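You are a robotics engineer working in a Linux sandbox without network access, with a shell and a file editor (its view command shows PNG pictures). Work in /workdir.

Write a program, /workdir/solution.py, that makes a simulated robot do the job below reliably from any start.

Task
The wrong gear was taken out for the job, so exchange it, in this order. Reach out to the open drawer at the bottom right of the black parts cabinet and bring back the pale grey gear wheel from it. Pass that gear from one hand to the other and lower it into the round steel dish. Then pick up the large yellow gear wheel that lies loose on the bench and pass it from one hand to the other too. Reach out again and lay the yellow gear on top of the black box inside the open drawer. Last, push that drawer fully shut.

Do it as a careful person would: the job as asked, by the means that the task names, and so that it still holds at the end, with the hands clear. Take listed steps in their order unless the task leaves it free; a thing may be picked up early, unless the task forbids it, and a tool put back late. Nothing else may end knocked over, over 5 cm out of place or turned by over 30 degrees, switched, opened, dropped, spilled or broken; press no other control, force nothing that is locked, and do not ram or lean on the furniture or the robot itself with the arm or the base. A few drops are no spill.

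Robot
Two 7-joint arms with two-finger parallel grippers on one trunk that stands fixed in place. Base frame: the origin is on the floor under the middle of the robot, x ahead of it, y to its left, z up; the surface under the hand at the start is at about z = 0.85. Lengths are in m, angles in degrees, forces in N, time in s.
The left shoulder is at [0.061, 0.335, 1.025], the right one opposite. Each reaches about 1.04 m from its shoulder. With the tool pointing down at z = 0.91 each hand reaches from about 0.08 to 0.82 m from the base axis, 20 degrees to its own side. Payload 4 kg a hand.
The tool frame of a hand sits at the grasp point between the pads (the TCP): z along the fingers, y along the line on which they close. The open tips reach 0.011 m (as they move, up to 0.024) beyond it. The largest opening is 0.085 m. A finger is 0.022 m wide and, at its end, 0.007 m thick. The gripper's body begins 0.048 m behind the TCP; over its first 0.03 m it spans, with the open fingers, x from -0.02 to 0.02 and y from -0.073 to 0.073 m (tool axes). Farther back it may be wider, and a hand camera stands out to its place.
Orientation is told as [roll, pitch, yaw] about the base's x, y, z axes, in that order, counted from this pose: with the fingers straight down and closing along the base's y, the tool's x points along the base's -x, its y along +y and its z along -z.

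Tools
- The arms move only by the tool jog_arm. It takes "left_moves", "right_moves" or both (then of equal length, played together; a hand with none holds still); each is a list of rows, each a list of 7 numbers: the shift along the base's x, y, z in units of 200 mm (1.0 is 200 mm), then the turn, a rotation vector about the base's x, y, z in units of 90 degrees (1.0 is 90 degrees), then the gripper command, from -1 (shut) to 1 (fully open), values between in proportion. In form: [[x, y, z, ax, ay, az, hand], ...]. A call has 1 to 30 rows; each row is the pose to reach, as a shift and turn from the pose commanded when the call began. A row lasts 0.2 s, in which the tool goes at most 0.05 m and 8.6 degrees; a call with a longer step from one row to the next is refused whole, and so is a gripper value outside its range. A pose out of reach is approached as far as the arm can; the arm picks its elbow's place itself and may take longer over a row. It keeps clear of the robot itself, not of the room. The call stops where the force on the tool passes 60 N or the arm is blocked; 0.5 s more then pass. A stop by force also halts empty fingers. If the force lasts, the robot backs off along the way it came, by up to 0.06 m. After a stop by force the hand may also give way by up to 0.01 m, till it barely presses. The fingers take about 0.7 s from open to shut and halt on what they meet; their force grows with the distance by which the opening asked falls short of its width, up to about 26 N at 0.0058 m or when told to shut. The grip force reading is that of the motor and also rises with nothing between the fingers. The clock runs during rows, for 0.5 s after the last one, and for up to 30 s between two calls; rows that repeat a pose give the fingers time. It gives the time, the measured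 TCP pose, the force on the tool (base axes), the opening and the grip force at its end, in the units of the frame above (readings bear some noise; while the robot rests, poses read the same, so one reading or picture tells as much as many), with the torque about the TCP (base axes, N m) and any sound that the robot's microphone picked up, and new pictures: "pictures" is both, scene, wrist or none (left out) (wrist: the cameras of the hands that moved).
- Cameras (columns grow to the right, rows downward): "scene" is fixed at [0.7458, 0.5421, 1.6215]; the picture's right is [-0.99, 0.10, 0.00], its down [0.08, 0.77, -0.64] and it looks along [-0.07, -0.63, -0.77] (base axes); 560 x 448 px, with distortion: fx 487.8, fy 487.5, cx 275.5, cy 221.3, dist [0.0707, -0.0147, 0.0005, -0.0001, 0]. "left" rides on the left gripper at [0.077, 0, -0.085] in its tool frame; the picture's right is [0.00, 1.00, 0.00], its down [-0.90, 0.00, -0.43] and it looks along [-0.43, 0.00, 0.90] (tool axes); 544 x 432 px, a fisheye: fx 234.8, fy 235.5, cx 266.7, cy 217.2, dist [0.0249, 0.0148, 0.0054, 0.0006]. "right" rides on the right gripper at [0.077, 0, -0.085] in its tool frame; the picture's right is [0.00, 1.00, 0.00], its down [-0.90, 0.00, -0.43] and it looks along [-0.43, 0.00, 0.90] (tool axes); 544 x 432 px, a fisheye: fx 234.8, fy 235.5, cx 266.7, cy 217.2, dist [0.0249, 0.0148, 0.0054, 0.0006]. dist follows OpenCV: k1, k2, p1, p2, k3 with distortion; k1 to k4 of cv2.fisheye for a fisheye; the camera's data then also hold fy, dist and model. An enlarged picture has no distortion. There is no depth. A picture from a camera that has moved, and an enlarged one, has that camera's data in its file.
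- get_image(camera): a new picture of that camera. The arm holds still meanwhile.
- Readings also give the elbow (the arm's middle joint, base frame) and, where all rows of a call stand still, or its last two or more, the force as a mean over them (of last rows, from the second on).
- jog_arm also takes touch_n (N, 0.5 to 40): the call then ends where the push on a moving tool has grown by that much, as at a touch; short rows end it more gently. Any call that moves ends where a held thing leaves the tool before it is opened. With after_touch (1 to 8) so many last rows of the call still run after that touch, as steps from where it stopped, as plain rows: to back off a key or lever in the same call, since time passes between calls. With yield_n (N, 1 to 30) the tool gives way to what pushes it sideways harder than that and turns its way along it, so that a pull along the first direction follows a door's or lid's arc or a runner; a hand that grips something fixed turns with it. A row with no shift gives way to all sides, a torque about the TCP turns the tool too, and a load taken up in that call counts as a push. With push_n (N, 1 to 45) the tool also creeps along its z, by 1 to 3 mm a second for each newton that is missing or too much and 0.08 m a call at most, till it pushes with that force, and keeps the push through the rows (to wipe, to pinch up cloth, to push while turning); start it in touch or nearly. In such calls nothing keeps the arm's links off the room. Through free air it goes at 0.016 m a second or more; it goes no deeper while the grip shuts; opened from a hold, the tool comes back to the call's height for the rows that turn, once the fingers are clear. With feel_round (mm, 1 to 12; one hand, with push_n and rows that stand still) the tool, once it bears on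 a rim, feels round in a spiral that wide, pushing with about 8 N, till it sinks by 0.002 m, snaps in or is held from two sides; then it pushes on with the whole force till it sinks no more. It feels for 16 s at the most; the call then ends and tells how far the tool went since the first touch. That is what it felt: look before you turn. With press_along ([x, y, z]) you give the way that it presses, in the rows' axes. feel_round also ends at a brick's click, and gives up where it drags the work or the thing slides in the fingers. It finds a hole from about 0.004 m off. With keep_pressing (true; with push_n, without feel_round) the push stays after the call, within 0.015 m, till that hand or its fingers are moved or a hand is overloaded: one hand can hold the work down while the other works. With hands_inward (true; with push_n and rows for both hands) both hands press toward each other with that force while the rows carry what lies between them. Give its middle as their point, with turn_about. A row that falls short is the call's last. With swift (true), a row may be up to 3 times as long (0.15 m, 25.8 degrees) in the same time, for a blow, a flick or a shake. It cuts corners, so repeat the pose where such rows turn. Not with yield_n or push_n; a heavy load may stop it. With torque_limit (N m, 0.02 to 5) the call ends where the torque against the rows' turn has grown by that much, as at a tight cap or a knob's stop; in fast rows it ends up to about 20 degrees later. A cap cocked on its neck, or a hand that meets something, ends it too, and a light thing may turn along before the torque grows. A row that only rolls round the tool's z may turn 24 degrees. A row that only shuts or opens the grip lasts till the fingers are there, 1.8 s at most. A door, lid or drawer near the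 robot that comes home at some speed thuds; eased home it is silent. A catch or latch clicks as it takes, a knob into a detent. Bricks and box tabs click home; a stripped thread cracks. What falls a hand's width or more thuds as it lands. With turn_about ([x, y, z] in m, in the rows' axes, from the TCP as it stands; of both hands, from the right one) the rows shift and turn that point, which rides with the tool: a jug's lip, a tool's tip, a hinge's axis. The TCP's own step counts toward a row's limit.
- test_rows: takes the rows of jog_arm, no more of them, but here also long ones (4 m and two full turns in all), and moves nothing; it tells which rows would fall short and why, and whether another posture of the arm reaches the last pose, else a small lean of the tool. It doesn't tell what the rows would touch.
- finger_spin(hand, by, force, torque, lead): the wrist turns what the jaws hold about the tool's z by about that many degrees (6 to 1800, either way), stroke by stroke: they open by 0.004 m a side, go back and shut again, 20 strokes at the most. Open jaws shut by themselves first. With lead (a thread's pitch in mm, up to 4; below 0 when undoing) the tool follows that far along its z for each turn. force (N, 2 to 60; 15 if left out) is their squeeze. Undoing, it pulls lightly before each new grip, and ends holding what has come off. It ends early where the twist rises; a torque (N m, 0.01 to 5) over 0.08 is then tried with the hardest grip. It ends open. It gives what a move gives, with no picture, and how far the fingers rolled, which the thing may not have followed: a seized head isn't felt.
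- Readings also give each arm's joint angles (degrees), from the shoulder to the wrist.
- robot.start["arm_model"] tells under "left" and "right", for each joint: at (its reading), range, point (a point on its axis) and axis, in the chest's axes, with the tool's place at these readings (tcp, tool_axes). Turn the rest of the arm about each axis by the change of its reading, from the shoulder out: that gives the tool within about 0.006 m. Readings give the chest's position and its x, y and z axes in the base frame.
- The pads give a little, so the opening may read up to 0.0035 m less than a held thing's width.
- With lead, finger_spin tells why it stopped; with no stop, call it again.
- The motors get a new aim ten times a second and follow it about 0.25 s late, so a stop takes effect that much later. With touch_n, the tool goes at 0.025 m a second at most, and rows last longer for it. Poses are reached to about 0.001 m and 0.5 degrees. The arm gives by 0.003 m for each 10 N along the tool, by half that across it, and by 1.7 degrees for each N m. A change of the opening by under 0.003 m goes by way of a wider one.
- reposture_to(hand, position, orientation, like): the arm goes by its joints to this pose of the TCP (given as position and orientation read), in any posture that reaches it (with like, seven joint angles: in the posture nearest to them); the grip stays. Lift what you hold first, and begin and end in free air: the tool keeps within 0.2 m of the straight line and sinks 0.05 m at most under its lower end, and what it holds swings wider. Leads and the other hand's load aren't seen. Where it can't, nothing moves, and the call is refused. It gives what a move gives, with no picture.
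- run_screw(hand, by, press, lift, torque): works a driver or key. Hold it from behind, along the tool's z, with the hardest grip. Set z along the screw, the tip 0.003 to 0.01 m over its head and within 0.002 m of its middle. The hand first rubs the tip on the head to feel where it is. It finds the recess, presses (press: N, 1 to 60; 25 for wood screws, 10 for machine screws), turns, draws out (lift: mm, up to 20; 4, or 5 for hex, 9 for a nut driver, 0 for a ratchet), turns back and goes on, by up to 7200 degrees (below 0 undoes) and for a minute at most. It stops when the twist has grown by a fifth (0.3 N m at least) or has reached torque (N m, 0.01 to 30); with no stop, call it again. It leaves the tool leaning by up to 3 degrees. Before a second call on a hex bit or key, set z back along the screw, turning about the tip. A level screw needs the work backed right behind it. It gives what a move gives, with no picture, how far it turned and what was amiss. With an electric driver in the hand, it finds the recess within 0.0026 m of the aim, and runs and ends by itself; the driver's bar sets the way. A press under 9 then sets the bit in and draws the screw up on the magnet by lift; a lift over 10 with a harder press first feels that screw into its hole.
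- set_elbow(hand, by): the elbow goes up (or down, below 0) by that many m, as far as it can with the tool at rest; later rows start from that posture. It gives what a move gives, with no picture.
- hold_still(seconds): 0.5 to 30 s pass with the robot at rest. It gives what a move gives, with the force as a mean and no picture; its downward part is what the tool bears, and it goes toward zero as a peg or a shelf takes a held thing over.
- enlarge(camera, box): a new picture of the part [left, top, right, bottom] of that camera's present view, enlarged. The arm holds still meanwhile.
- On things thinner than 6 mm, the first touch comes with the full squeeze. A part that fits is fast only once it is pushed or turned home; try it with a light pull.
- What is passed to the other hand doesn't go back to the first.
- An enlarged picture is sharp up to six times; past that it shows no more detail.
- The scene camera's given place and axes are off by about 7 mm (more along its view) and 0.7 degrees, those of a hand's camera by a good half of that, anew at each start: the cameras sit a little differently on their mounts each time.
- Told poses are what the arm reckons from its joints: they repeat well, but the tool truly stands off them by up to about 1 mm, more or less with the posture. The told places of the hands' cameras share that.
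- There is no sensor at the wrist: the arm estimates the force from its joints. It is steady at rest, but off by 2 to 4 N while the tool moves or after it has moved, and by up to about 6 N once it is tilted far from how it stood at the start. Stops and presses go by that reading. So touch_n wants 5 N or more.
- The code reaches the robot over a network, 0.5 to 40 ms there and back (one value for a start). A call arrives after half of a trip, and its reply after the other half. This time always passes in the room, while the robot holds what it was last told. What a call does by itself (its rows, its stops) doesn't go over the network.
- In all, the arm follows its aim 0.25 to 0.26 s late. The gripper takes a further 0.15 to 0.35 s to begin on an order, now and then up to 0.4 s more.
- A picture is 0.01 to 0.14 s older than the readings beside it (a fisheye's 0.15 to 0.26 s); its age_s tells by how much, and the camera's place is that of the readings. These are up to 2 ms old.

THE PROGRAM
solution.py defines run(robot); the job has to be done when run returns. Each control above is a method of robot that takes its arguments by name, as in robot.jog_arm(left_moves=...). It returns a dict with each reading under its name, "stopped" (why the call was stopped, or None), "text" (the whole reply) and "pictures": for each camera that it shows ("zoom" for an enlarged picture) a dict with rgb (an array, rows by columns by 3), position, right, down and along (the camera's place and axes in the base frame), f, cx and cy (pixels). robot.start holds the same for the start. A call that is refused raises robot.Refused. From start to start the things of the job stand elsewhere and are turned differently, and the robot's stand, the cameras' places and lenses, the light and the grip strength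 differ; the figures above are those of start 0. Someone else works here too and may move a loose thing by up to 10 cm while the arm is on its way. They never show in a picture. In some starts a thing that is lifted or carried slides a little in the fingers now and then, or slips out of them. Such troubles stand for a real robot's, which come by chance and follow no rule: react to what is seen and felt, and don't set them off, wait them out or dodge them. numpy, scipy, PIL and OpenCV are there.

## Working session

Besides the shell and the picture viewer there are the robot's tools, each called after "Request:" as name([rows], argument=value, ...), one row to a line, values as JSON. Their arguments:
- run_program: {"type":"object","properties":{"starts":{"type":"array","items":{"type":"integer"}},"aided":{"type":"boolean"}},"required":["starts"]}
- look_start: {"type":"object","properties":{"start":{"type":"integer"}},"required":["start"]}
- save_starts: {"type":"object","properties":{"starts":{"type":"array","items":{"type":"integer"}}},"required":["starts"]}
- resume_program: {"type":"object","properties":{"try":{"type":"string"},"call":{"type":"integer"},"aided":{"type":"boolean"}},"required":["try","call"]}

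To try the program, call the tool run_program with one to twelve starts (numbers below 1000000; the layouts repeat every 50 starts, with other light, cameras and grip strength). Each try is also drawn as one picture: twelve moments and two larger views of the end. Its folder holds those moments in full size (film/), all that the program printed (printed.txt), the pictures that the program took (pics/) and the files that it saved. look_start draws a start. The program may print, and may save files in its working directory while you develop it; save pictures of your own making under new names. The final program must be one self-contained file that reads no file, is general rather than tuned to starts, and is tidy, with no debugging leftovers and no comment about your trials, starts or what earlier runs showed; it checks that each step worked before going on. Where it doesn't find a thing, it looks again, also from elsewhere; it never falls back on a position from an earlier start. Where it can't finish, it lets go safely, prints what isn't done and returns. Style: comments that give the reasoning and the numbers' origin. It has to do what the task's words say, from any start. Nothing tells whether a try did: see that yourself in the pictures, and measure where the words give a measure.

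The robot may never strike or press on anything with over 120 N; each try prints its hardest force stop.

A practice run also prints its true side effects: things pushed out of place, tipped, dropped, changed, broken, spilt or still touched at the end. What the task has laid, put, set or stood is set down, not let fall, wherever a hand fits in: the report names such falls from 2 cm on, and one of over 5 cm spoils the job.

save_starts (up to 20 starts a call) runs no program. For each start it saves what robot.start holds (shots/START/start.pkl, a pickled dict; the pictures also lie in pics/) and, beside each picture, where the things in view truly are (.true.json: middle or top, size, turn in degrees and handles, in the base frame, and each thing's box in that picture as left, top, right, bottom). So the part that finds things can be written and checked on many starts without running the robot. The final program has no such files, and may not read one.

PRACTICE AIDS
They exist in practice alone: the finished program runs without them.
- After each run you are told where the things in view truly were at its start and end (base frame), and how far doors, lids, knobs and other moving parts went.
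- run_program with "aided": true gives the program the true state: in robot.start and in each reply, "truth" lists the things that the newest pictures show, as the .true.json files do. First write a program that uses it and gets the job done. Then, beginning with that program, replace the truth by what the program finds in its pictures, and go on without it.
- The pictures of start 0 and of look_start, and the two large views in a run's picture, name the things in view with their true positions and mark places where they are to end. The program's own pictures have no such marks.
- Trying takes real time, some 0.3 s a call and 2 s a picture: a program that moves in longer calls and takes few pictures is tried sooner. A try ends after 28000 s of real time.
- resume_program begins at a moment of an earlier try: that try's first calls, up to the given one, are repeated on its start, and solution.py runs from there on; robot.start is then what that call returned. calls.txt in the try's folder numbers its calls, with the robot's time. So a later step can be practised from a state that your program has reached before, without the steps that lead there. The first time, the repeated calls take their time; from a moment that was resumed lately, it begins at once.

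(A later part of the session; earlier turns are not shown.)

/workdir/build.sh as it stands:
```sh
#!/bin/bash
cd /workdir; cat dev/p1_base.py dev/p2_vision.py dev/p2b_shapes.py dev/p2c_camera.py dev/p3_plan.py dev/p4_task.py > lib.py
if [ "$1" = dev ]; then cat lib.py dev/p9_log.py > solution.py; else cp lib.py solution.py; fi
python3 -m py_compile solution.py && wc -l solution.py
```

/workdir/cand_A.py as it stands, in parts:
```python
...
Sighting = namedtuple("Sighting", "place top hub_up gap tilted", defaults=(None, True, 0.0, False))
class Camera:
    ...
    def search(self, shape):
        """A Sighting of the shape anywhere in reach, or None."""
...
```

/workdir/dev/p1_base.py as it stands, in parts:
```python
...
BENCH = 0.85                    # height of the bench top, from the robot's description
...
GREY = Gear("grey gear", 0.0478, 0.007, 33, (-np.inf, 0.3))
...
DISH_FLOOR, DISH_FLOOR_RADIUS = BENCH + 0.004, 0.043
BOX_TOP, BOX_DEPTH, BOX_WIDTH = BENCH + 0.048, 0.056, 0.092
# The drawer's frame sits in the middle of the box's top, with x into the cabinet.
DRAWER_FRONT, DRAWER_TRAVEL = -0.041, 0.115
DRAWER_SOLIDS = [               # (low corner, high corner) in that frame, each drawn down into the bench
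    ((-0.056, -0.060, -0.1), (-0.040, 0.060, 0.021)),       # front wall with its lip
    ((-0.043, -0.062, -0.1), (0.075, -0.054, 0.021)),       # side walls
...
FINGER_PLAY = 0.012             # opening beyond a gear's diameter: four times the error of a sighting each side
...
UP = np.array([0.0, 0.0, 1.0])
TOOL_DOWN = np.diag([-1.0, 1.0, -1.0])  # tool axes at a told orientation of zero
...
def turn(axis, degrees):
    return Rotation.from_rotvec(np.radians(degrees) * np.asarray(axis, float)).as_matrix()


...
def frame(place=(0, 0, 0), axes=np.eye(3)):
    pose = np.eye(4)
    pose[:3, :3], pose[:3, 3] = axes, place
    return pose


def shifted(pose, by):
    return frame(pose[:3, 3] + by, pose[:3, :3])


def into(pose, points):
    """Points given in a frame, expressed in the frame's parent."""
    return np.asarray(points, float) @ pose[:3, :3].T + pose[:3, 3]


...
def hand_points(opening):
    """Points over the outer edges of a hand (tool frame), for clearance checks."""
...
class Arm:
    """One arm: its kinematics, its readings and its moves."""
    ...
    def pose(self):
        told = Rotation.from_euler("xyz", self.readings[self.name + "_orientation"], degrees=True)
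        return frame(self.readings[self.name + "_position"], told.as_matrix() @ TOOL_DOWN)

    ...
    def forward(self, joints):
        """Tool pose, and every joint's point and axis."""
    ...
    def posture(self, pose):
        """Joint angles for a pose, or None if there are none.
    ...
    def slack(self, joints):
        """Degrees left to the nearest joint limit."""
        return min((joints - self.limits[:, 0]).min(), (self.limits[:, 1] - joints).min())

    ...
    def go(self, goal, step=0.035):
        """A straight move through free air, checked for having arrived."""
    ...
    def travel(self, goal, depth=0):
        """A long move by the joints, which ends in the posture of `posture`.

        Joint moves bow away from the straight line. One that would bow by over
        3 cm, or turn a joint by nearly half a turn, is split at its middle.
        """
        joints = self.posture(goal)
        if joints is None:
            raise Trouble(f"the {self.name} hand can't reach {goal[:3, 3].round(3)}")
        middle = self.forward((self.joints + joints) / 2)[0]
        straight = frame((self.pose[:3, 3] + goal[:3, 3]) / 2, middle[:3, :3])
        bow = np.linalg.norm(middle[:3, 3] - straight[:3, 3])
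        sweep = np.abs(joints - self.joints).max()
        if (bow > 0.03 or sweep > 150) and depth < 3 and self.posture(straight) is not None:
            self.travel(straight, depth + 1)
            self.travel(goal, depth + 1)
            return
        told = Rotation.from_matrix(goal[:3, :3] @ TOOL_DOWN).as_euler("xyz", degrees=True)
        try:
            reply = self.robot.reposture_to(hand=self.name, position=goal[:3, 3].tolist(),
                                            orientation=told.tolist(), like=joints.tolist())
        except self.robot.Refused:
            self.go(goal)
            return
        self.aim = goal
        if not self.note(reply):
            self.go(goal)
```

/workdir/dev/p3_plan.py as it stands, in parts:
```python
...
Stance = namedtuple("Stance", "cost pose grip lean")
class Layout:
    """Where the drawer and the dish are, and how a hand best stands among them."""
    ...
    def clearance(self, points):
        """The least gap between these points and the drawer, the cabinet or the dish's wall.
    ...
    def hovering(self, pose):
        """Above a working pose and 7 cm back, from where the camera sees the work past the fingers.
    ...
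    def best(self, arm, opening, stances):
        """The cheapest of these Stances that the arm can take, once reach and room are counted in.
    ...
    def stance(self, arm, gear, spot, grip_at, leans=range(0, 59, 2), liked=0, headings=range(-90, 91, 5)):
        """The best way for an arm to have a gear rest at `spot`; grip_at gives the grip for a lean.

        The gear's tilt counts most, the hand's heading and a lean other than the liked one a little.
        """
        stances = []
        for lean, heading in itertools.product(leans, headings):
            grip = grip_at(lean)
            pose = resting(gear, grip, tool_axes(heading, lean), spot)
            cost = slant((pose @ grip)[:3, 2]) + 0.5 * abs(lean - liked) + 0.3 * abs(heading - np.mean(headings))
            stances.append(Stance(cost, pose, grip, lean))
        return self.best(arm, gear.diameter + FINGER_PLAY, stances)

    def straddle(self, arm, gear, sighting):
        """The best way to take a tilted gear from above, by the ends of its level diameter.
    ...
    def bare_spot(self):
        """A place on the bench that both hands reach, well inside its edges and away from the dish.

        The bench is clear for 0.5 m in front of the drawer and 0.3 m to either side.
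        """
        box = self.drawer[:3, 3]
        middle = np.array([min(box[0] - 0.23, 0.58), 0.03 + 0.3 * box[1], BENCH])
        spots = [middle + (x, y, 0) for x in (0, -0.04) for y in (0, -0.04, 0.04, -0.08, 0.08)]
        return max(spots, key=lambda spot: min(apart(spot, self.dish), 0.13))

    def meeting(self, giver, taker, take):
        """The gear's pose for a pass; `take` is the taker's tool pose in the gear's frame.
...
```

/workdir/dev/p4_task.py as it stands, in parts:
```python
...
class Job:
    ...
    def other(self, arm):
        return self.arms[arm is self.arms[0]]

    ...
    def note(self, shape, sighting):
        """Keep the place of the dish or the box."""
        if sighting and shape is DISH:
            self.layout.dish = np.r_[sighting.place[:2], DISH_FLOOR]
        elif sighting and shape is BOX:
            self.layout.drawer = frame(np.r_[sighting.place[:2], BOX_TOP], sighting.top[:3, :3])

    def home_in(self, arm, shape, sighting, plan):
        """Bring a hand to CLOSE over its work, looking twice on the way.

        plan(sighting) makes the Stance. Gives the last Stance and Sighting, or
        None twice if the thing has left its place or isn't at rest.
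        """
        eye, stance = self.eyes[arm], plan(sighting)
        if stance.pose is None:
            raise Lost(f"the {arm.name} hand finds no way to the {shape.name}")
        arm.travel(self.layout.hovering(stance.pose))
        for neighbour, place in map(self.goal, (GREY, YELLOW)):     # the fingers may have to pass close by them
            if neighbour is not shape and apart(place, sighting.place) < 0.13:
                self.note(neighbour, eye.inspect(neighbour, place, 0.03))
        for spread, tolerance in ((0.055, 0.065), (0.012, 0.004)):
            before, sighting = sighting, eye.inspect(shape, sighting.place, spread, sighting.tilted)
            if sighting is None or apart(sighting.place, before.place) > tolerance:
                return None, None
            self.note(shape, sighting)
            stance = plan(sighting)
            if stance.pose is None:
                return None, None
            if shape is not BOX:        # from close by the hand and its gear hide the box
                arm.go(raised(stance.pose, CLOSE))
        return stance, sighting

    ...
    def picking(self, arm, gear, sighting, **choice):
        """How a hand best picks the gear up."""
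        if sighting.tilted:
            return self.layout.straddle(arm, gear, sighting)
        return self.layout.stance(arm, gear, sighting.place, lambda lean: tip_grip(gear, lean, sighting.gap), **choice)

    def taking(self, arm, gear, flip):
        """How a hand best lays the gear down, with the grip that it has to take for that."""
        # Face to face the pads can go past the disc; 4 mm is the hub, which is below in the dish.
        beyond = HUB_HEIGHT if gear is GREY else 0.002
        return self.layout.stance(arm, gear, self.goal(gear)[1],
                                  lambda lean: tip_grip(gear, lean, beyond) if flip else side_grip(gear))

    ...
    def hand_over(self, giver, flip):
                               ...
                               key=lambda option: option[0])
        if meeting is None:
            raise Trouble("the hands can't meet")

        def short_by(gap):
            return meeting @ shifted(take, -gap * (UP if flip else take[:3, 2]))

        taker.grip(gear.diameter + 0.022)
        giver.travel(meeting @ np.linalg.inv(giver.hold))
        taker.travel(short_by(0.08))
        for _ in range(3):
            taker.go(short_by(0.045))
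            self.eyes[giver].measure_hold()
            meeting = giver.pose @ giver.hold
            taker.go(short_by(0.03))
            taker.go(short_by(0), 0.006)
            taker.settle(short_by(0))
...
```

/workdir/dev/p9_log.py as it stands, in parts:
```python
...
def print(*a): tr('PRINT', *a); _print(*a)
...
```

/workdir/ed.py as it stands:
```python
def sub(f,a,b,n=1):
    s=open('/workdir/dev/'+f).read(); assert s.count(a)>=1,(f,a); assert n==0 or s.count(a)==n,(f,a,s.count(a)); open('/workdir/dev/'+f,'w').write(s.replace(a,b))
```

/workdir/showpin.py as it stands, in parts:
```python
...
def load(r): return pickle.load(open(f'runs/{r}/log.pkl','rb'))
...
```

```bash
cd /workdir && cat dev/f_drop.py; cat mkres.py | head -40; cat t20.py
```

```text
# dev: gears are let fall near the drawer, to practise the recovery
import random
_pk = Job.pick; DROPS = {GREY.name: 3, YELLOW.name: 2}
def pick(self, arm, gear, sighting, **choice):
    r = _pk(self, arm, gear, sighting, **choice)
    if DROPS[gear.name] and not sighting.tilted:
        DROPS[gear.name] -= 1
        rnd = random.Random(str((self.layout.dish.round(2), DROPS)))
        st = self.layout.stance(arm, gear, self.layout.drawer[:3, 3], lambda lean: arm.hold)
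        if st.pose is not None:
            pose = shifted(self.layout.hovering(st.pose), (rnd.uniform(0.035, 0.065), rnd.uniform(-0.03, 0.03), 0))
            arm.travel(pose)
            arm.holding = None; arm.grip(gear.diameter + 0.01); arm.wait(2)
            self.park(arm); self.scene.whole()
            t = true_of(SHAPE_OF[gear])
            tr('DROPPED', gear.name, 'from', mm(into(np.linalg.inv(self.layout.drawer), into(pose, arm.hold[:3, 3]))), 'to', t and (mm(into(np.linalg.inv(self.layout.drawer), t['centre'])), t['tilt']))
            raise Lost('dropped')
    return r
Job.pick = pick
# dev: hook to resume after a fall. usage: mkres.py RUN beforepic GEAR boxx boxy dishx dishy
import sys,pickle,json,base64,cv2
run,pic,gear=sys.argv[1:4]; bx,by,dx,dy=map(float,sys.argv[4:8])
st=pickle.load(open('shots/0/start.pkl','rb'))
opt={c:json.load(open(f'runs/{run}/pics/000_{c}.json')) for c in ('scene','left','right')}
jpg=base64.b64encode(cv2.imencode('.jpg',cv2.imread(f'runs/{run}/pics/{pic}_scene.png'),[1,97])[1]).decode()
print(f'''
import base64; false = False
MODEL={json.dumps(st['arm_model'],default=lambda a:a.tolist())}
_init=Job.__init__
def init(self, robot):
    s = robot.start
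    tr('start has', 'arm_model' in s, list(s.get('pictures') or []))
    s.setdefault('arm_model', MODEL)
    s['pictures'] = {{c: robot.get_image(camera=c)['pictures'][c] for c in ('scene', 'left', 'right')}}
    _init(self, robot)
    for a in self.arms: a.opening = a.width
Job.__init__=init
def get_ready(self):
    self.layout.drawer = frame([{bx}, {by}, BOX_TOP]); self.layout.dish = np.array([{dx}, {dy}, DISH_FLOOR])
    for arm in self.arms:
        arm.grip(FULL_OPEN); arm.travel(self.lookouts(arm)[0]); self.eyes[arm].calibrate(); self.park(arm)
    rough = self.scene.inspect(BOX, self.layout.drawer[:3, 3], 0.05)
    self.scene.align(rough.place, self.layout.drawer[:3, 3])
    self.before = self.scene.whole()
    self.before.rgb = cv2.imdecode(np.frombuffer(base64.b64decode("{jpg}"), np.uint8), 1)[..., ::-1].copy()
Job.get_ready=get_ready
_dl=Job.deliver
Job.deliver=lambda self, gear: _dl(self, gear) if gear is {gear} else None
Job.shut_drawer=lambda self: None
''')
import sys,pickle,itertools,importlib,numpy as np
M=importlib.import_module(sys.argv[1])
globals().update({k:getattr(M,k) for k in dir(M) if not k.startswith('__')})
class R: pass
r=R(); r.start=pickle.load(open('shots/0/start.pkl','rb'))
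arms=[Arm(r,n,dict(r.start)) for n in ('right','left')]
TRUE=[((-0.044,-0.056,-0.03),(-0.0395,0.056,0.0275)),((-0.049,-0.056,0.01),(-0.044,0.056,0.024)),((-0.053,-0.056,0.01),(-0.049,0.056,0.018)),
 ((-0.043,-0.056,-0.03),(0.075,-0.054,0.0275)),((-0.043,0.054,-0.03),(0.075,0.056,0.0275)),((0.060,-0.08,-0.05),(0.25,0.45,0.4))]
def truegap(L,pose,op):
    P=hand_points(op); P=np.vstack([np.linspace(P[i],P[i+8],60) for i in range(0,len(P),9)])
    loc=into(np.linalg.inv(L.drawer)@pose,P); g=[]
    for lo,hi in TRUE:
        o=np.maximum(lo-loc,loc-hi); g.append((np.linalg.norm(np.maximum(o,0),axis=1)+np.minimum(o.max(1),0)).min())
    return min(g)*1000
for x,y in itertools.product((.777,.827,.877,.927),(-.079,.021)):
    L=Layout(); L.drawer=frame([x,y,BOX_TOP]); L.dish=np.array([.45,.2,DISH_FLOOR]); out=f'{x} {y:6}'
    for name,gear,spot,g,op in (('pick',GREY,[x-.004,y-.002,BOX_TOP],lambda l:tip_grip(GREY,l,0),.06),('lay',YELLOW,[x,y,BOX_TOP],lambda l:side_grip(YELLOW),.044)):
        out+=' | '+name
        for a in arms:
            s=L.stance(a,gear,np.array(spot),g)
            out+=' --' if s.pose is None else f' {a.name[0]}:c{s.cost:3.0f} l{s.lean:2} h{np.degrees(np.arctan2(s.pose[0,1],-s.pose[1,1])):3.0f} s{a.stretch(s.pose):.3f} g{truegap(L,s.pose,op):4.1f}'
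    print(out)
```

```bash
cd /workdir && python3 - <<'E'
import glob,re
for f in sorted(glob.glob('runs/0[123]*/trace.txt')):
    L=open(f).read().split('\n')
    for i,l in enumerate(L):
        if 'PRINT' in l and 'slipped' in l:
            pos=None; phase=None
            for k in range(i,-1,-1):
                if pos is None:
                    m=re.search(r'pin\d+ (grey|yellow) gear .*\(\[([^\]]*)\], ([\d.]+)',L[k])
                    if m: pos=(L[k].split()[0],m.group(2),m.group(3))
                if phase is None:
                    m=re.search(r'#\d+ (pick|hand_over|lay_down|put_aside|free_hands)',L[k])
                    if m: phase=(L[k].split()[0],m.group(1))
            nxt=None
            for k in range(i,len(L)):
                m=re.search(r'pin\d+ (grey|yellow) gear .*\(\[([^\]]*)\], ([\d.]+)',L[k])
                if m: nxt=(m.group(2),m.group(3)); break
            print(f[5:16], l.split()[0], 'grey' if 'grey' in l else 'yell', phase, pos, '->', nxt)
E
```

```text
014_start5/ 78.0 grey ('70.0', 'hand_over') ('70.0', '0.703, 0.068, 1.003', '0') -> ('0.649, 0.049, 0.852', '180')
014_start8/ 76.0 grey ('66.6', 'hand_over') ('66.6', '0.853, 0.019, 1.003', '1') -> ('0.709, -0.104, 0.852', '180')
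014_start8/ 225.9 yell ('219.8', 'hand_over') ('219.8', '0.578, -0.167, 0.955', '1') -> ('0.574, -0.138, 0.855', '0')
015_start13 223.7 yell ('180.8', 'hand_over') ('202.3', '0.581, -0.024, 0.969', '97') -> ('0.463, 0.089, 0.851', '180')
018_start59 208.6 yell ('196.1', 'lay_down') ('197.2', '0.561, -0.072, 0.957', '45') -> ('0.621, -0.028, 0.855', '0')
018_start68 118.8 grey ('112.6', 'lay_down') ('113.6', '0.553, 0.04, 1.006', '98') -> ('0.387, 0.059, 0.874', '90')
019_start56 330.9 yell ('327.1', 'put_aside') ('327.1', '0.437, -0.344, 0.954', '0') -> ('0.447, -0.33, 0.855', '0')
019_start68 102.5 grey ('94.8', 'put_aside') ('94.8', '0.703, 0.019, 1.002', '0') -> ('0.652, -0.021, 0.855', '0')
019_start68 253.3 yell ('248.8', 'put_aside') ('248.8', '0.493, -0.135, 0.954', '0') -> ('0.517, -0.152, 0.851', '180')
021_start62 121.0 grey ('113.5', 'put_aside') ('113.5', '0.853, 0.118, 1.004', '0') -> ('0.785, 0.183, 0.855', '0')
022_start56 249.0 yell ('240.0', 'lay_down') ('241.0', '0.548, -0.038, 0.957', '55') -> ('0.548, -0.207, 0.855', '0')
022_start56 282.0 yell ('258.8', 'pick') ('272.4', '0.548, -0.207, 0.855', '0') -> ('0.546, -0.208, 0.855', '0')
022_start77 126.2 grey ('116.7', 'hand_over') ('116.7', '0.753, 0.12, 1.003', '0') -> ('0.638, 0.039, 0.855', '0')
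023_start51 212.6 yell ('205.8', 'hand_over') ('205.8', '0.432, -0.075, 0.955', '0') -> ('0.487, 0.0, 0.855', '0')
023_start52 206.2 yell ('181.1', 'pick') ('196.9', '0.576, -0.098, 0.855', '0') -> ('0.506, -0.103, 0.855', '0')
023_start52 288.1 yell ('278.3', 'lay_down') ('279.3', '0.547, -0.045, 0.958', '46') -> ('0.5, 0.111, 0.855', '0')
023_start54 99.6 grey ('90.2', 'hand_over') ('90.2', '0.752, -0.181, 1.002', '0') -> ('0.656, -0.085, 0.855', '0')
023_start67 232.9 yell ('226.9', 'hand_over') ('226.9', '0.715, -0.19, 0.954', '0') -> ('0.642, -0.101, 0.855', '0')
026_start87 481.6 yell ('475.4', 'hand_over') ('475.4', '0.652, -0.012, 0.953', '178') -> ('0.629, -0.004, 0.851', '180')
027_start30 236.4 yell ('235.4', 'lay_down') ('217.9', '0.547, 0.02, 0.958', '45') -> ('0.543, 0.104, 0.851', '180')
027_start35 226.9 yell ('222.0', 'hand_over') ('222.0', '0.641, -0.259, 0.954', '0') -> ('0.637, -0.237, 0.855', '0')
030_start30 253.4 grey ('246.1', 'hand_over') ('246.1', '0.749, 0.137, 0.955', '0') -> ('0.598, 0.017, 0.852', '180')
030_start30 299.7 grey ('292.5', 'hand_over') ('292.5', '0.528, 0.017, 0.954', '179') -> ('0.571, 0.002, 0.852', '180')
031_start30 432.6 yell ('417.7', 'put_aside') ('417.7', '0.61, -0.091, 0.971', '90') -> ('0.476, -0.021, 0.855', '0')
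031_start30 607.1 yell ('601.6', 'lay_down') ('602.6', '0.558, 0.02, 0.958', '46') -> ('0.542, 0.116, 0.855', '0')
```

```bash
cd /workdir && mkdir -p dev_032 && cp dev/*.py dev_032/ && cp solution.py good_032.py && cat ed.py && ls shots | tr '\n' ' ' && python3 - <<'E'
import json,numpy as np,glob
c=json.load(open('runs/032_start46/pics/100_scene.json'))
for u,v in ((152,168),(60,310),(0,408),(120,420),(330,445)):
    x=np.array([(u-c['cx'])/c['f'],(v-c['cy'])/c['fy']]); x/= (1+.0707*x@x)
    d=x[0]*np.array(c['right'])+x[1]*np.array(c['down'])+c['along']; p=np.array(c['position'])+d*(0.85-c['position'][2])/d[2]
    print((u,v),(p[:2]-[.777,-.029]).round(3))
print(open(glob.glob('shots/3/pics/*scene.true.json')[0]).read()[:500])
E
```

```text
def sub(f,a,b,n=1):
    s=open('/workdir/dev/'+f).read(); assert s.count(a)>=1,(f,a); assert n==0 or s.count(a)==n,(f,a,s.count(a)); open('/workdir/dev/'+f,'w').write(s.replace(a,b))
0 1 10 11 12 13 14 15 16 17 18 19 2 20 21 22 23 24 25 26 27 28 29 3 4 5 6 7 8 9 (152, 168) [-0.583  0.251]
(60, 310) [-0.581 -0.181]
(0, 408) [-0.574 -0.358]
(120, 420) [-0.403 -0.35 ]
(330, 445) [-0.114 -0.335]
{"time_s": 0.0, "things": [{"name": "large gear wheel", "centre": [0.773, -0.031, 0.903], "size": [0.048, 0.048, 0.011], "yaw": -90.0, "tilt": 0, "foot_top_z": [0.898, 0.909], "box": [119, 292, 149, 315]}, {"name": "parts dish", "centre": [0.389, 0.032, 0.867], "size": [0.104, 0.101, 0.035], "yaw": 155.0, "tilt": 0, "foot_top_z": [0.85, 0.885], "box": [322, 266, 378, 313]}, {"name": "large gear wheel", "centre": [0.57, -0.094, 0.855], "size": [0.034, 0.034, 0.01], "yaw": 159.0, "tilt": 0, "foot_
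```

```bash
cd /workdir && python3 - <<'E'
from ed import sub
sub('p1_base.py','''        self.aim = goal
        if not self.note(reply):
            self.go(goal)
''','''        self.aim = goal
        if not self.note(reply):
            self.go(goal)

    def carry(self, goal):
        """A long move in which a held gear is steeper than 60 degrees only while it turns on the spot.

        Should it slip, a level gear stays where it lands, but one on edge that is under way rolls on.
        """
        if self.holding:
            steep, level = sorted((self.aim, goal), key=lambda pose: abs((pose @ self.hold)[2, 2]))
            via = shifted(level, ((steep - level) @ self.hold)[:3, 3])
            if abs((steep @ self.hold)[2, 2]) < 0.5 and self.posture(via) is not None:
                self.travel(via)
        self.travel(goal)
''')
sub('p4_task.py','giver.travel(meeting @ np.linalg.inv(giver.hold))','giver.carry(meeting @ np.linalg.inv(giver.hold))')
sub('p4_task.py','''        arm.travel(self.layout.hovering(stance.pose))
        for neighbour''','''        arm.carry(self.layout.hovering(stance.pose))
        for neighbour''')
sub('p3_plan.py','''        The gear's tilt counts most, the hand's heading and a lean other than the liked one a little.
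        """
        stances = []
''','''        The gear's tilt counts most, the hand's heading and a lean other than the liked one a little.
        Within 15 cm of the bench's front edge the hand rather hovers beside the spot than further out.
        """
        stances, front = [], min(self.drawer[0, 3] - BENCH_FRONT + 0.15, spot[0])
''')
sub('p3_plan.py','''            stances.append(Stance(cost, pose, grip, lean))
        return self.best(arm, gear.diameter + FINGER_PLAY, stances)

    def straddle''','''            stances.append(Stance(cost + 700 * max(0, front - self.hovering(pose)[0, 3]), pose, grip, lean))
        return self.best(arm, gear.diameter + FINGER_PLAY, stances)

    def straddle''')
sub('p1_base.py','''DRAWER_FRONT, DRAWER_TRAVEL = -0.041, 0.115
''','''DRAWER_FRONT, DRAWER_TRAVEL = -0.041, 0.115
BENCH_FRONT = -0.58             # the bench's near edge in that frame
''')
sub('p3_plan.py','self.drawer[0, 3] - BENCH_FRONT + 0.15','self.drawer[0, 3] + BENCH_FRONT + 0.15')
sub('p3_plan.py','''

        The bench is clear for 0.5 m in front of the drawer and 0.3 m to either side.
''','''

        The bench is clear from the drawer to its near edge and for 0.3 m to either side.
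''')
E
./build.sh
cat > t21.py <<'E'
# offline: joint-interpolated paths of the grey gear's carry, old and new
import sys,pickle,json,glob,importlib,numpy as np
M=importlib.import_module(sys.argv[1])
globals().update({k:getattr(M,k) for k in dir(M) if not k.startswith('__')})
class R:
    class Refused(Exception): pass
    def reposture_to(s,hand,position,orientation,like):
        a=s.arms[hand]; s.path+=[(a,a.forward(j)[0]) for j in np.linspace(a.joints,like,15)]; s.n+=1
        s.sweep=max(s.sweep,np.abs(a.joints-like).max())
        return {hand+'_position':position,hand+'_orientation':orientation,hand+'_joint angles':like,'stopped':None}
lay=[]
for k in range(30):
    T={}
    for f in glob.glob(f'shots/{k}/pics/*scene.true.json'):
        for t in json.load(open(f))['things']: T[t['name']]=t.get('centre')
    if 'project box' in T and 'parts dish' in T: lay.append((k,T['project box'][:2],T['parts dish'][:2]))
lay+=[(46,[.777,-.029],[.331,.391]),(49,[.777,.071],[.247,.22]),(40,[.927,.021],[.382,.266]),(41,[.877,-.129],[.346,.182]),(45,[.927,-.079],[.45,.349]),(44,[.777,.071],[.58,.408])]
for k,b,d in lay:
    r=R(); r.start=pickle.load(open('shots/0/start.pkl','rb')); rd=dict(r.start)
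    arms=[Arm(r,n,rd) for n in ('right','left')]; r.arms={a.name:a for a in arms}; r.path=[]; r.n=0; r.sweep=0
    J=Job.__new__(Job); J.arms=arms; L=J.layout=Layout(); L.drawer=frame([*b,BOX_TOP]); L.dish=np.array([*d,DISH_FLOOR])
    s=Sighting(np.array([*b,BOX_TOP]))
    picks={a:J.picking(a,GREY,s) for a in arms}; lays={a:J.taking(a,GREY,True) for a in arms}
    g=min(arms,key=lambda a:picks[a].cost+lays[J.other(a)].cost); t=J.other(g)
    least=min(p.cost for p in picks.values())+min(p.cost for p in lays.values())
    def put(a,pose):
        a.aim=pose; rd[a.name+'_position']=pose[:3,3]; rd[a.name+'_orientation']=Rotation.from_matrix(pose[:3,:3]@TOOL_DOWN).as_euler('xyz',degrees=True); rd[a.name+'_joint angles']=a.posture(pose); rd[a.name+'_grip_width']=.046; a.holding=GREY
    g.hold=picks[g].grip; put(g,L.hovering(picks[g].pose))
    takes=[frame(axes=turn(UP,q)@turn([1,0,0],180))@np.linalg.inv(lays[t].grip) for q in (90,-90)]
    _,meet,take=min(((*L.meeting(g,t,tk),tk) for tk in takes),key=lambda o:o[0])
    mv=lambda a,p:(a.carry if hasattr(a,'carry') else a.travel)(p)
    mv(g,meet@np.linalg.inv(g.hold)); n1=r.n
    t.hold=lays[t].grip; put(t,meet@take); hov=L.hovering(lays[t].pose); mv(t,hov)
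    P=hand_points(.048); low=min(into(p,P)[:,2].min() for a,p in r.path)-BENCH; gap=min(L.clearance(into(p,P)) for a,p in r.path)
    G=np.array([(p@a.hold) for a,p in r.path]); steep=np.abs(G[1:,2,2])<.64; st=np.linalg.norm(np.diff(G[:,:2,3],axis=0),axis=1)
    print(f"{k:2} {g.name[0]}>{t.name[0]} extra{picks[g].cost+lays[t].cost-least:4.0f} head{np.degrees(np.arctan2(hov[0,1],-hov[1,1])):4.0f} l{lays[t].lean:2} slack{t.slack(t.joints):3.0f} dish-edge{(d[0]-b[0]+.58)*100:3.0f} min-edge{(G[:,0,3].min()-b[0]+.58)*100:3.0f} n{n1}+{r.n-n1} low{low*100:4.1f} gap{gap*100:4.1f} z{(meet[2,3]-BENCH)*100:3.0f} steep path{st[steep].sum()*100:3.0f} all{st.sum()*100:4.0f}")
E
python3 t21.py good_032 > o_old.txt & python3 t21.py lib > o_new.txt; wait; paste -d'\n' o_old.txt o_new.txt | awk 'NR%6<3 && NR%6>0 || NR>56'; for f in o_old.txt o_new.txt; do grep -o 'gap *[-0-9.]*' $f | tr -d 'gap ' | sort -n | head -3 | tr '\n' ' '; grep -o 'low *[-0-9.]*' $f | tr -d 'low ' | sort -n | head -3 | tr '\n' ' '; echo; done
```

```text
1346 solution.py
 0 r>l extra  39 head   0 l10 slack 40 dish-edge 41 min-edge 23 n6+4 low 7.5 gap 6.8 z 12 steep path 22 all  40
 0 r>l extra  39 head   0 l10 slack 40 dish-edge 41 min-edge 20 n7+5 low 7.8 gap 7.4 z 12 steep path 13 all  60
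 3 r>l extra   0 head   0 l 0 slack 45 dish-edge 19 min-edge 12 n4+4 low 7.3 gap 6.4 z 16 steep path 22 all  39
 3 r>l extra   0 head -55 l 0 slack 42 dish-edge 19 min-edge 15 n5+5 low 7.9 gap 7.0 z 16 steep path 12 all  52
 6 r>l extra   0 head   0 l 0 slack 45 dish-edge 29 min-edge 22 n4+4 low 6.8 gap 3.5 z 16 steep path 26 all  48
 6 r>l extra   0 head   0 l 0 slack 45 dish-edge 29 min-edge 22 n5+5 low 7.1 gap 5.2 z 16 steep path 12 all  66
 9 r>l extra   0 head   0 l 0 slack 45 dish-edge 26 min-edge 20 n4+4 low 6.2 gap 3.9 z 16 steep path 19 all  34
 9 r>l extra   0 head   0 l 0 slack 45 dish-edge 26 min-edge 20 n5+5 low 6.6 gap 4.8 z 16 steep path 12 all  47
12 l>r extra   5 head   0 l12 slack 35 dish-edge 26 min-edge 19 n4+4 low 7.3 gap 5.1 z 13 steep path 25 all  45
12 l>r extra   5 head   0 l12 slack 35 dish-edge 26 min-edge 19 n7+5 low 7.9 gap 5.1 z 13 steep path 12 all  63
15 r>l extra   2 head   0 l 0 slack 33 dish-edge 19 min-edge 12 n5+3 low 7.6 gap 5.6 z 15 steep path 32 all  63
15 r>l extra   2 head -60 l 0 slack 41 dish-edge 19 min-edge 15 n6+6 low 7.5 gap 7.0 z 15 steep path 12 all  84
18 l>r extra   0 head   0 l 0 slack 39 dish-edge 24 min-edge 17 n4+4 low 6.9 gap 6.4 z 16 steep path 20 all  36
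18 l>r extra   0 head   0 l 0 slack 39 dish-edge 24 min-edge 17 n5+5 low 7.7 gap 6.9 z 16 steep path 12 all  51
21 r>l extra   0 head   0 l 0 slack 28 dish-edge 16 min-edge  9 n4+4 low 7.3 gap 6.4 z 16 steep path 26 all  46
21 r>l extra   0 head -85 l 0 slack 31 dish-edge 16 min-edge 15 n5+6 low 8.0 gap 7.0 z 16 steep path 12 all  59
24 r>l extra   0 head   0 l 0 slack 36 dish-edge 40 min-edge 28 n4+2 low 8.0 gap 5.8 z 15 steep path 19 all  50
24 r>l extra   0 head   0 l 0 slack 36 dish-edge 40 min-edge 26 n5+3 low 8.0 gap 7.0 z 15 steep path  9 all  68
27 l>r extra   0 head   0 l 0 slack 37 dish-edge 17 min-edge 10 n4+4 low 6.5 gap 6.4 z 16 steep path 22 all  41
27 l>r extra   0 head -70 l 0 slack 25 dish-edge 17 min-edge 15 n5+4 low 6.9 gap 7.0 z 16 steep path 11 all  57
28 r>l extra   2 head   0 l 0 slack 40 dish-edge 45 min-edge 35 n5+4 low 7.2 gap 3.9 z 15 steep path 17 all  35
28 r>l extra   2 head   0 l 0 slack 40 dish-edge 45 min-edge 32 n6+5 low 7.9 gap 5.9 z 15 steep path 11 all  49
29 r>l extra   0 head   0 l 0 slack 46 dish-edge 30 min-edge 23 n4+4 low 7.3 gap 4.1 z 16 steep path 25 all  48
29 r>l extra   0 head   0 l 0 slack 46 dish-edge 30 min-edge 23 n5+6 low 7.7 gap 5.7 z 16 steep path 11 all  64
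46 r>l extra   0 head   0 l 0 slack 18 dish-edge 13 min-edge  6 n4+3 low 8.0 gap 6.0 z 16 steep path 36 all  62
46 r>l extra   0 head -90 l 0 slack 30 dish-edge 13 min-edge 13 n5+7 low 8.0 gap 7.0 z 16 steep path 12 all  80
49 l>r extra   0 head   0 l 0 slack 37 dish-edge  5 min-edge -2 n4+4 low 6.4 gap 6.3 z 16 steep path 31 all  55
49 l>r extra   0 head  90 l 0 slack 41 dish-edge  5 min-edge  5 n5+6 low 6.9 gap 7.0 z 16 steep path 12 all  61
40 l>r extra   1 head   0 l 0 slack 24 dish-edge  3 min-edge -3 n4+2 low 8.0 gap 5.3 z 13 steep path 27 all  61
40 l>r extra   1 head  90 l 0 slack 30 dish-edge  3 min-edge  4 n6+3 low 8.0 gap 7.0 z 13 steep path  9 all  67
41 r>l extra   0 head   0 l 0 slack 25 dish-edge  5 min-edge -2 n4+4 low 6.9 gap 6.9 z 15 steep path 34 all  60
41 r>l extra   0 head -90 l 0 slack 30 dish-edge  5 min-edge  5 n5+6 low 7.2 gap 7.0 z 15 steep path 13 all  78
45 r>l extra   0 head   0 l 0 slack 33 dish-edge 10 min-edge  3 n4+2 low 8.0 gap 5.9 z 14 steep path 27 all  66
45 r>l extra   0 head -90 l 0 slack 46 dish-edge 10 min-edge 10 n5+4 low 8.0 gap 7.0 z 14 steep path  9 all  89
44 r>l extra   5 head   0 l 0 slack 45 dish-edge 38 min-edge 30 n4+3 low 8.0 gap 5.4 z 15 steep path 23 all  52
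44 r>l extra   5 head   0 l 0 slack 45 dish-edge 38 min-edge 31 n6+5 low 8.0 gap 7.0 z 15 steep path  9 all  67
2.8 3.5 3.8 6.2 6.3 6.3 
3.8 4.2 4.6 6.6 6.8 6.8 
```

```bash
cd /workdir && ./build.sh dev && awk 'length>120{print FILENAME": "FNR": "length}' lib.py
```

```text
1421 solution.py
```

Request:
run_program(starts=[46,90,91,99,77,68], aided=true)

```text
start 46: the program ran to its end; ended at 374 s after 214 calls; force stops 0; side effects: none; picture: runs/033_start46/film.png
truly, at the start (base frame, m): large gear wheel middle [0.773, -0.031, 0.903], turned -90.0 degrees; parts dish middle [0.331, 0.391, 0.867], turned -81.0 degrees; large gear wheel middle [0.557, -0.293, 0.855], turned -65.0 degrees; project box middle [0.777, -0.029, 0.886], turned -90.0 degrees; bottom-row far-right drawer middle [0.803, -0.029, 0.889], slid to 0.115 (shut 0.0, open 0.118); sweep button middle [0.487, 0.508, 0.883], slid to -0.0 (shut 0.0, open 0.003); battery pack middle [0.541, 0.512, 0.896], turned -90.0 degrees; servo tester switch middle [0.487, 0.544, 0.882], turned to -12.0 degrees (shut -12.0, open 12.0)
truly, at the end (base frame, m): large gear wheel middle [0.332, 0.391, 0.859], turned 133.0 degrees; parts dish middle [0.332, 0.391, 0.867], turned -81.0 degrees; large gear wheel middle [0.896, -0.029, 0.903], turned 25.0 degrees; project box middle [0.891, -0.029, 0.886], turned -90.0 degrees; bottom-row far-right drawer middle [0.918, -0.029, 0.889], slid to -0.0 (shut 0.0, open 0.118); servo tester switch middle [0.487, 0.544, 0.882], turned to -12.0 degrees (shut -12.0, open 12.0); servo angle dial middle [0.491, 0.588, 0.889], turned to -0.0 degrees (shut -90.0, open 90.0); sweep button middle [0.487, 0.508, 0.883], slid to -0.0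 (shut 0.0, open 0.003); servo tester middle [0.515, 0.55, 0.884], turned -90.0 degrees; servo horn middle [0.549, 0.578, 0.921], turned to -0.0 degrees (shut -92.0, open 92.0); battery pack middle [0.541, 0.512, 0.896], turned -90.0 degrees; practice board middle [0.52, 0.69, 0.858], turned -86.0 degrees; flux brush middle [0.488, 0.825, 0.866], turned -32.0 degrees; jumper wire middle [0.52, 0.779, 0.852], turned -15.0 degrees; three-way terminal block middle [0.578, 0.715, 0.857], turned -62.0 degrees; alcohol dispenser dish middle [0.5, 0.9, 0.95], slid to -0.0 (shut 0.0, open 0.007)
truly, parts that move: bottom-row far-right drawer slides from 0 (shut) to 118 (open) mm: 115 at the start, -0 to 115 on the way, -0 at the end; sweep button slides from 0 (shut) to 3 (open) mm: -0 at the start, -0 to -0 on the way, -0 at the end; servo tester switch turns from -12 (shut) to 12 (open) degrees: -12 at the start, -12 to -12 on the way, -12 at the end; servo horn turns from -92 (shut) to 92 (open) degrees: -0 at the start, -0 to -0 on the way, -0 at the end; servo angle dial turns from -90 (shut) to 90 (open) degrees: -0 at the start, -0 to -0 on the way, -0 at the end; fifth-lowest-row far-right drawer slides from 0 (shut) to 118 (open) mm: 4 at the start, 4 to 4 on the way, 4 at the end; fourth-lowest-row far-right drawer slides from 0 (shut) to 118 (open) mm: 0 at the start, 0 to 0 on the way, 0 at the end; fifth-lowest-row fourth-from-left drawer slides from 0 (shut) to 118 (open) mm: 0 at the start, 0 to 0 on the way, 0 at the end
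Looking again: the grey gear slipped from the left hand.
The gears are exchanged and the drawer is shut.

start 90: the program ran to its end; ended at 345 s after 202 calls; force stops 0; side effects: none; picture: runs/033_start90/film.png
truly, at the start (base frame, m): large gear wheel middle [0.923, 0.019, 0.903], turned -90.0 degrees; parts dish middle [0.382, 0.266, 0.867], turned -88.0 degrees; large gear wheel middle [0.708, -0.182, 0.855], turned 123.0 degrees; project box middle [0.927, 0.021, 0.886], turned -90.0 degrees; bottom-row far-right drawer middle [0.953, 0.021, 0.889], slid to 0.115 (shut 0.0, open 0.118)
truly, at the end (base frame, m): large gear wheel middle [0.382, 0.267, 0.859], turned 76.0 degrees; parts dish middle [0.382, 0.266, 0.867], turned -88.0 degrees; large gear wheel middle [1.045, 0.02, 0.903], turned -151.0 degrees; project box middle [1.041, 0.021, 0.886], turned -90.0 degrees; bottom-row far-right drawer middle [1.069, 0.021, 0.889], slid to 0.0 (shut 0.0, open 0.118); sweep button middle [0.637, 0.558, 0.883], slid to -0.0 (shut 0.0, open 0.003); servo tester switch middle [0.637, 0.594, 0.882], turned to -12.0 degrees (shut -12.0, open 12.0); servo angle dial middle [0.641, 0.638, 0.889], turned to -0.0 degrees (shut -90.0, open 90.0)
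truly, parts that move: bottom-row far-right drawer slides from 0 (shut) to 118 (open) mm: 115 at the start, -0 to 115 on the way, 0 at the end; sweep button slides from 0 (shut) to 3 (open) mm: -0 at the start, -0 to -0 on the way, -0 at the end; servo tester switch turns from -12 (shut) to 12 (open) degrees: -12 at the start, -12 to -12 on the way, -12 at the end; servo angle dial turns from -90 (shut) to 90 (open) degrees: -0 at the start, -0 to -0 on the way, -0 at the end; servo horn turns from -92 (shut) to 92 (open) degrees: -0 at the start, -0 to -0 on the way, -0 at the end; fourth-lowest-row fifth-from-left drawer slides from 0 (shut) to 118 (open) mm: 0 at the start, 0 to 0 on the way, 0 at the end; third-lowest-row centre-right drawer slides from 0 (shut) to 118 (open) mm: 0 at the start, 0 to 0 on the way, 0 at the end; fourth-lowest-row fourth-from-left drawer slides from 0 (shut) to 118 (open) mm: 0 at the start, 0 to 0 on the way, 0 at the end
The gears are exchanged and the drawer is shut.

start 91: the program ran to its end; ended at 332 s after 188 calls; force stops 0; side effects: none; picture: runs/033_start91/film.png
truly, at the start (base frame, m): large gear wheel middle [0.873, -0.131, 0.903], turned -90.0 degrees; parts dish middle [0.346, 0.182, 0.867], turned 14.0 degrees; large gear wheel middle [0.588, -0.269, 0.855], turned 66.0 degrees; project box middle [0.877, -0.129, 0.886], turned -90.0 degrees; bottom-row far-right drawer middle [0.903, -0.129, 0.889], slid to 0.115 (shut 0.0, open 0.118)
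truly, at the end (base frame, m): large gear wheel middle [0.346, 0.183, 0.859], turned 89.0 degrees; parts dish middle [0.346, 0.182, 0.867], turned 14.0 degrees; large gear wheel middle [0.992, -0.132, 0.903], turned -16.0 degrees; project box middle [0.992, -0.13, 0.886], turned -90.0 degrees; bottom-row far-right drawer middle [1.019, -0.129, 0.889], slid to 0.0 (shut 0.0, open 0.118); servo angle dial middle [0.591, 0.488, 0.889], turned to -0.0 degrees (shut -90.0, open 90.0); servo tester switch middle [0.587, 0.444, 0.882], turned to -12.0 degrees (shut -12.0, open 12.0); sweep button middle [0.587, 0.408, 0.883], slid to -0.0 (shut 0.0, open 0.003); practice board middle [0.62, 0.59, 0.858], turned -86.0 degrees; flux brush middle [0.588, 0.725, 0.866], turned -32.0 degrees; servo tester middle [0.615, 0.45, 0.884], turned -90.0 degrees; servo horn middle [0.649, 0.478, 0.921], turned to -0.0 degrees (shut -92.0, open 92.0); alcohol dispenser dish middle [0.6, 0.8, 0.95], slid to -0.0 (shut 0.0, open 0.007); battery pack middle [0.641, 0.412, 0.896], turned -90.0 degrees
truly, parts that move: bottom-row far-right drawer slides from 0 (shut) to 118 (open) mm: 115 at the start, -0 to 115 on the way, 0 at the end; sweep button slides from 0 (shut) to 3 (open) mm: -0 at the start, -0 to -0 on the way, -0 at the end; servo tester switch turns from -12 (shut) to 12 (open) degrees: -12 at the start, -12 to -12 on the way, -12 at the end; servo angle dial turns from -90 (shut) to 90 (open) degrees: -0 at the start, -0 to -0 on the way, -0 at the end; servo horn turns from -92 (shut) to 92 (open) degrees: -0 at the start, -0 to -0 on the way, -0 at the end; alcohol dispenser dish slides from 0 (shut) to 7 (open) mm: -0 at the start, -0 to -0 on the way, -0 at the end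; fourth-lowest-row far-right drawer slides from 0 (shut) to 118 (open) mm: 0 at the start, 0 to 0 on the way, 0 at the end; fifth-lowest-row far-right drawer slides from 0 (shut) to 118 (open) mm: 4 at the start, 4 to 4 on the way, 4 at the end
The gears are exchanged and the drawer is shut.

start 99: the program ran to its end; ended at 445 s after 247 calls; force stops 0; side effects: none; picture: runs/033_start99/film.png
truly, at the start (base frame, m): large gear wheel middle [0.773, 0.069, 0.903], turned -90.0 degrees; parts dish middle [0.247, 0.22, 0.867], turned -152.0 degrees; large gear wheel middle [0.481, -0.188, 0.855], turned 151.0 degrees; project box middle [0.777, 0.071, 0.886], turned -90.0 degrees; bottom-row far-right drawer middle [0.803, 0.071, 0.889], slid to 0.115 (shut 0.0, open 0.118); sweep button middle [0.487, 0.608, 0.883], slid to -0.0 (shut 0.0, open 0.003); battery pack middle [0.541, 0.612, 0.896], turned -90.0 degrees; servo tester switch middle [0.487, 0.644, 0.882], turned to -12.0 degrees (shut -12.0, open 12.0); servo horn middle [0.549, 0.678, 0.921], turned to -0.0 degrees (shut -92.0, open 92.0); servo tester middle [0.515, 0.65, 0.884], turned -90.0 degrees; relay middle [0.86, 0.03, 1.11], turned -90.0 degrees; servo angle dial middle [0.491, 0.688, 0.889], turned to -0.0 degrees (shut -90.0, open 90.0)
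truly, at the end (base frame, m): large gear wheel middle [0.246, 0.221, 0.859], turned -90.0 degrees; parts dish middle [0.246, 0.22, 0.867], turned -152.0 degrees; large gear wheel middle [0.894, 0.07, 0.903], turned -79.0 degrees; project box middle [0.891, 0.071, 0.886], turned -90.0 degrees; bottom-row far-right drawer middle [0.918, 0.071, 0.889], slid to -0.0 (shut 0.0, open 0.118); sweep button middle [0.487, 0.608, 0.883], slid to -0.0 (shut 0.0, open 0.003); servo tester switch middle [0.487, 0.644, 0.882], turned to -12.0 degrees (shut -12.0, open 12.0); servo angle dial middle [0.491, 0.688, 0.889], turned to -0.0 degrees (shut -90.0, open 90.0); battery pack middle [0.541, 0.612, 0.896], turned -90.0 degrees; servo tester middle [0.515, 0.65, 0.884], turned -90.0 degrees; servo horn middle [0.549, 0.678, 0.921], turned to -0.0 degrees (shut -92.0, open 92.0); practice board middle [0.52, 0.79, 0.858], turned -86.0 degrees; jumper wire middle [0.478, 0.852, 0.852], turned -55.0 degrees
truly, parts that move: bottom-row far-right drawer slides from 0 (shut) to 118 (open) mm: 115 at the start, 0 to 115.7 on the way, -0 at the end; sweep button slides from 0 (shut) to 3 (open) mm: -0 at the start, -0 to -0 on the way, -0 at the end; servo tester switch turns from -12 (shut) to 12 (open) degrees: -12 at the start, -12 to -12 on the way, -12 at the end; servo horn turns from -92 (shut) to 92 (open) degrees: -0 at the start, -0 to -0 on the way, -0 at the end; servo angle dial turns from -90 (shut) to 90 (open) degrees: -0 at the start, -0 to -0 on the way, -0 at the end; fifth-lowest-row fourth-from-left drawer slides from 0 (shut) to 118 (open) mm: 0 at the start, 0 to 0 on the way, 0 at the end; fifth-lowest-row fifth-from-left drawer slides from 0 (shut) to 118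 (open) mm: 0 at the start, 0 to 0 on the way, 0 at the end; fourth-lowest-row fourth-from-left drawer slides from 0 (shut) to 118 (open) mm: 0 at the start, 0 to 0 on the way, 0 at the end
Looking again: the yellow gear slipped from the right hand.
Looking again: the yellow gear isn't where it was seen.
The gears are exchanged and the drawer is shut.

start 77: the program ran to its end; ended at 196 s after 122 calls; force stops 0; side effects: none; picture: runs/033_start77/film.png
truly, at the start (base frame, m): large gear wheel middle [0.823, 0.119, 0.903], turned -90.0 degrees; parts dish middle [0.419, 0.151, 0.867], turned -169.0 degrees; large gear wheel middle [0.706, -0.093, 0.855], turned -107.0 degrees; project box middle [0.827, 0.121, 0.886], turned -90.0 degrees; bottom-row far-right drawer middle [0.853, 0.121, 0.889], slid to 0.115 (shut 0.0, open 0.118)
truly, at the end (base frame, m): large gear wheel middle [0.58, 0.067, 0.855], turned -180.0 degrees; parts dish middle [0.419, 0.151, 0.867], turned -169.0 degrees; large gear wheel middle [0.706, -0.093, 0.855], turned -107.0 degrees; project box middle [0.827, 0.121, 0.886], turned -90.0 degrees; bottom-row far-right drawer middle [0.853, 0.121, 0.889], slid to 0.1149 (shut 0.0, open 0.118); sweep button middle [0.537, 0.658, 0.883], slid to -0.0 (shut 0.0, open 0.003); servo tester switch middle [0.537, 0.694, 0.882], turned to -12.0 degrees (shut -12.0, open 12.0); servo angle dial middle [0.541, 0.738, 0.889], turned to -0.0 degrees (shut -90.0, open 90.0); battery pack middle [0.591, 0.662, 0.896], turned -90.0 degrees; servo tester middle [0.565, 0.7, 0.884], turned -90.0 degrees; servo horn middle [0.599, 0.728, 0.921], turned to -0.0 degrees (shut -92.0, open 92.0)
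truly, parts that move: bottom-row far-right drawer slides from 0 (shut) to 118 (open) mm: 115 at the start, 114.9 to 115 on the way, 114.9 at the end; sweep button slides from 0 (shut) to 3 (open) mm: -0 at the start, -0 to -0 on the way, -0 at the end; servo tester switch turns from -12 (shut) to 12 (open) degrees: -12 at the start, -12 to -12 on the way, -12 at the end; servo angle dial turns from -90 (shut) to 90 (open) degrees: -0 at the start, -0 to -0 on the way, -0 at the end; servo horn turns from -92 (shut) to 92 (open) degrees: -0 at the start, -0 to -0 on the way, -0 at the end; fifth-lowest-row far-right drawer slides from 0 (shut) to 118 (open) mm: 4 at the start, 4 to 4 on the way, 4 at the end; fourth-lowest-row far-right drawer slides from 0 (shut) to 118 (open) mm: 0 at the start, 0 to 0 on the way, 0 at the end; motors drawer slides from 0 (shut) to 118 (open) mm: 0 at the start, 0 to 0 on the way, 0 at the end
Stopped: the right hand didn't get to [0.578 0.066 1.021]. Not done: grey gear into the dish; yellow gear on to the box; drawer shut.

start 68: the program ran to its end; ended at 340 s after 196 calls; force stops 0; side effects: none; picture: runs/033_start68/film.png
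truly, at the start (base frame, m): large gear wheel middle [0.773, 0.019, 0.903], turned -90.0 degrees; parts dish middle [0.44, 0.109, 0.867], turned -24.0 degrees; large gear wheel middle [0.562, -0.135, 0.855], turned 90.0 degrees; project box middle [0.777, 0.021, 0.886], turned -90.0 degrees; bottom-row far-right drawer middle [0.803, 0.021, 0.889], slid to 0.115 (shut 0.0, open 0.118); sweep button middle [0.487, 0.558, 0.883], slid to -0.0 (shut 0.0, open 0.003); battery pack middle [0.541, 0.562, 0.896], turned -90.0 degrees
truly, at the end (base frame, m): large gear wheel middle [0.44, 0.109, 0.859], turned -170.0 degrees; parts dish middle [0.44, 0.109, 0.867], turned -24.0 degrees; large gear wheel middle [0.898, 0.022, 0.903], turned 179.0 degrees; project box middle [0.891, 0.021, 0.886], turned -90.0 degrees; bottom-row far-right drawer middle [0.918, 0.021, 0.889], slid to -0.0 (shut 0.0, open 0.118); sweep button middle [0.487, 0.558, 0.883], slid to -0.0 (shut 0.0, open 0.003); servo tester switch middle [0.487, 0.594, 0.882], turned to -12.0 degrees (shut -12.0, open 12.0); servo angle dial middle [0.491, 0.638, 0.889], turned to -0.0 degrees (shut -90.0, open 90.0); servo tester middle [0.515, 0.6, 0.884], turned -90.0 degrees; battery pack middle [0.541, 0.562, 0.896], turned -90.0 degrees; servo horn middle [0.549, 0.628, 0.921], turned to -0.0 degrees (shut -92.0, open 92.0); practice board middle [0.52, 0.74, 0.858], turned -86.0 degrees; jumper wire middle [0.479, 0.801, 0.852], turned -55.0 degrees; jumper wire middle [0.52, 0.829, 0.852], turned -15.0 degrees; three-way terminal block middle [0.578, 0.765, 0.857], turned -62.0 degrees; flux brush middle [0.488, 0.875, 0.866], turned -32.0 degrees
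truly, parts that move: bottom-row far-right drawer slides from 0 (shut) to 118 (open) mm: 115 at the start, -0 to 115 on the way, -0 at the end; sweep button slides from 0 (shut) to 3 (open) mm: -0 at the start, -0 to -0 on the way, -0 at the end; servo tester switch turns from -12 (shut) to 12 (open) degrees: -12 at the start, -12 to -12 on the way, -12 at the end; servo horn turns from -92 (shut) to 92 (open) degrees: -0 at the start, -0 to -0 on the way, -0 at the end; servo angle dial turns from -90 (shut) to 90 (open) degrees: -0 at the start, -0 to -0 on the way, -0 at the end; fifth-lowest-row fifth-from-left drawer slides from 0 (shut) to 118 (open) mm: 0 at the start, 0 to 0 on the way, 0 at the end; fifth-lowest-row fourth-from-left drawer slides from 0 (shut) to 118 (open) mm: 0 at the start, 0 to 0 on the way, 0 at the end; fourth-lowest-row fifth-from-left drawer slides from 0 (shut) to 118 (open) mm: 0 at the start, 0 to 0 on the way, 0 at the end
The gears are exchanged and the drawer is shut.
```

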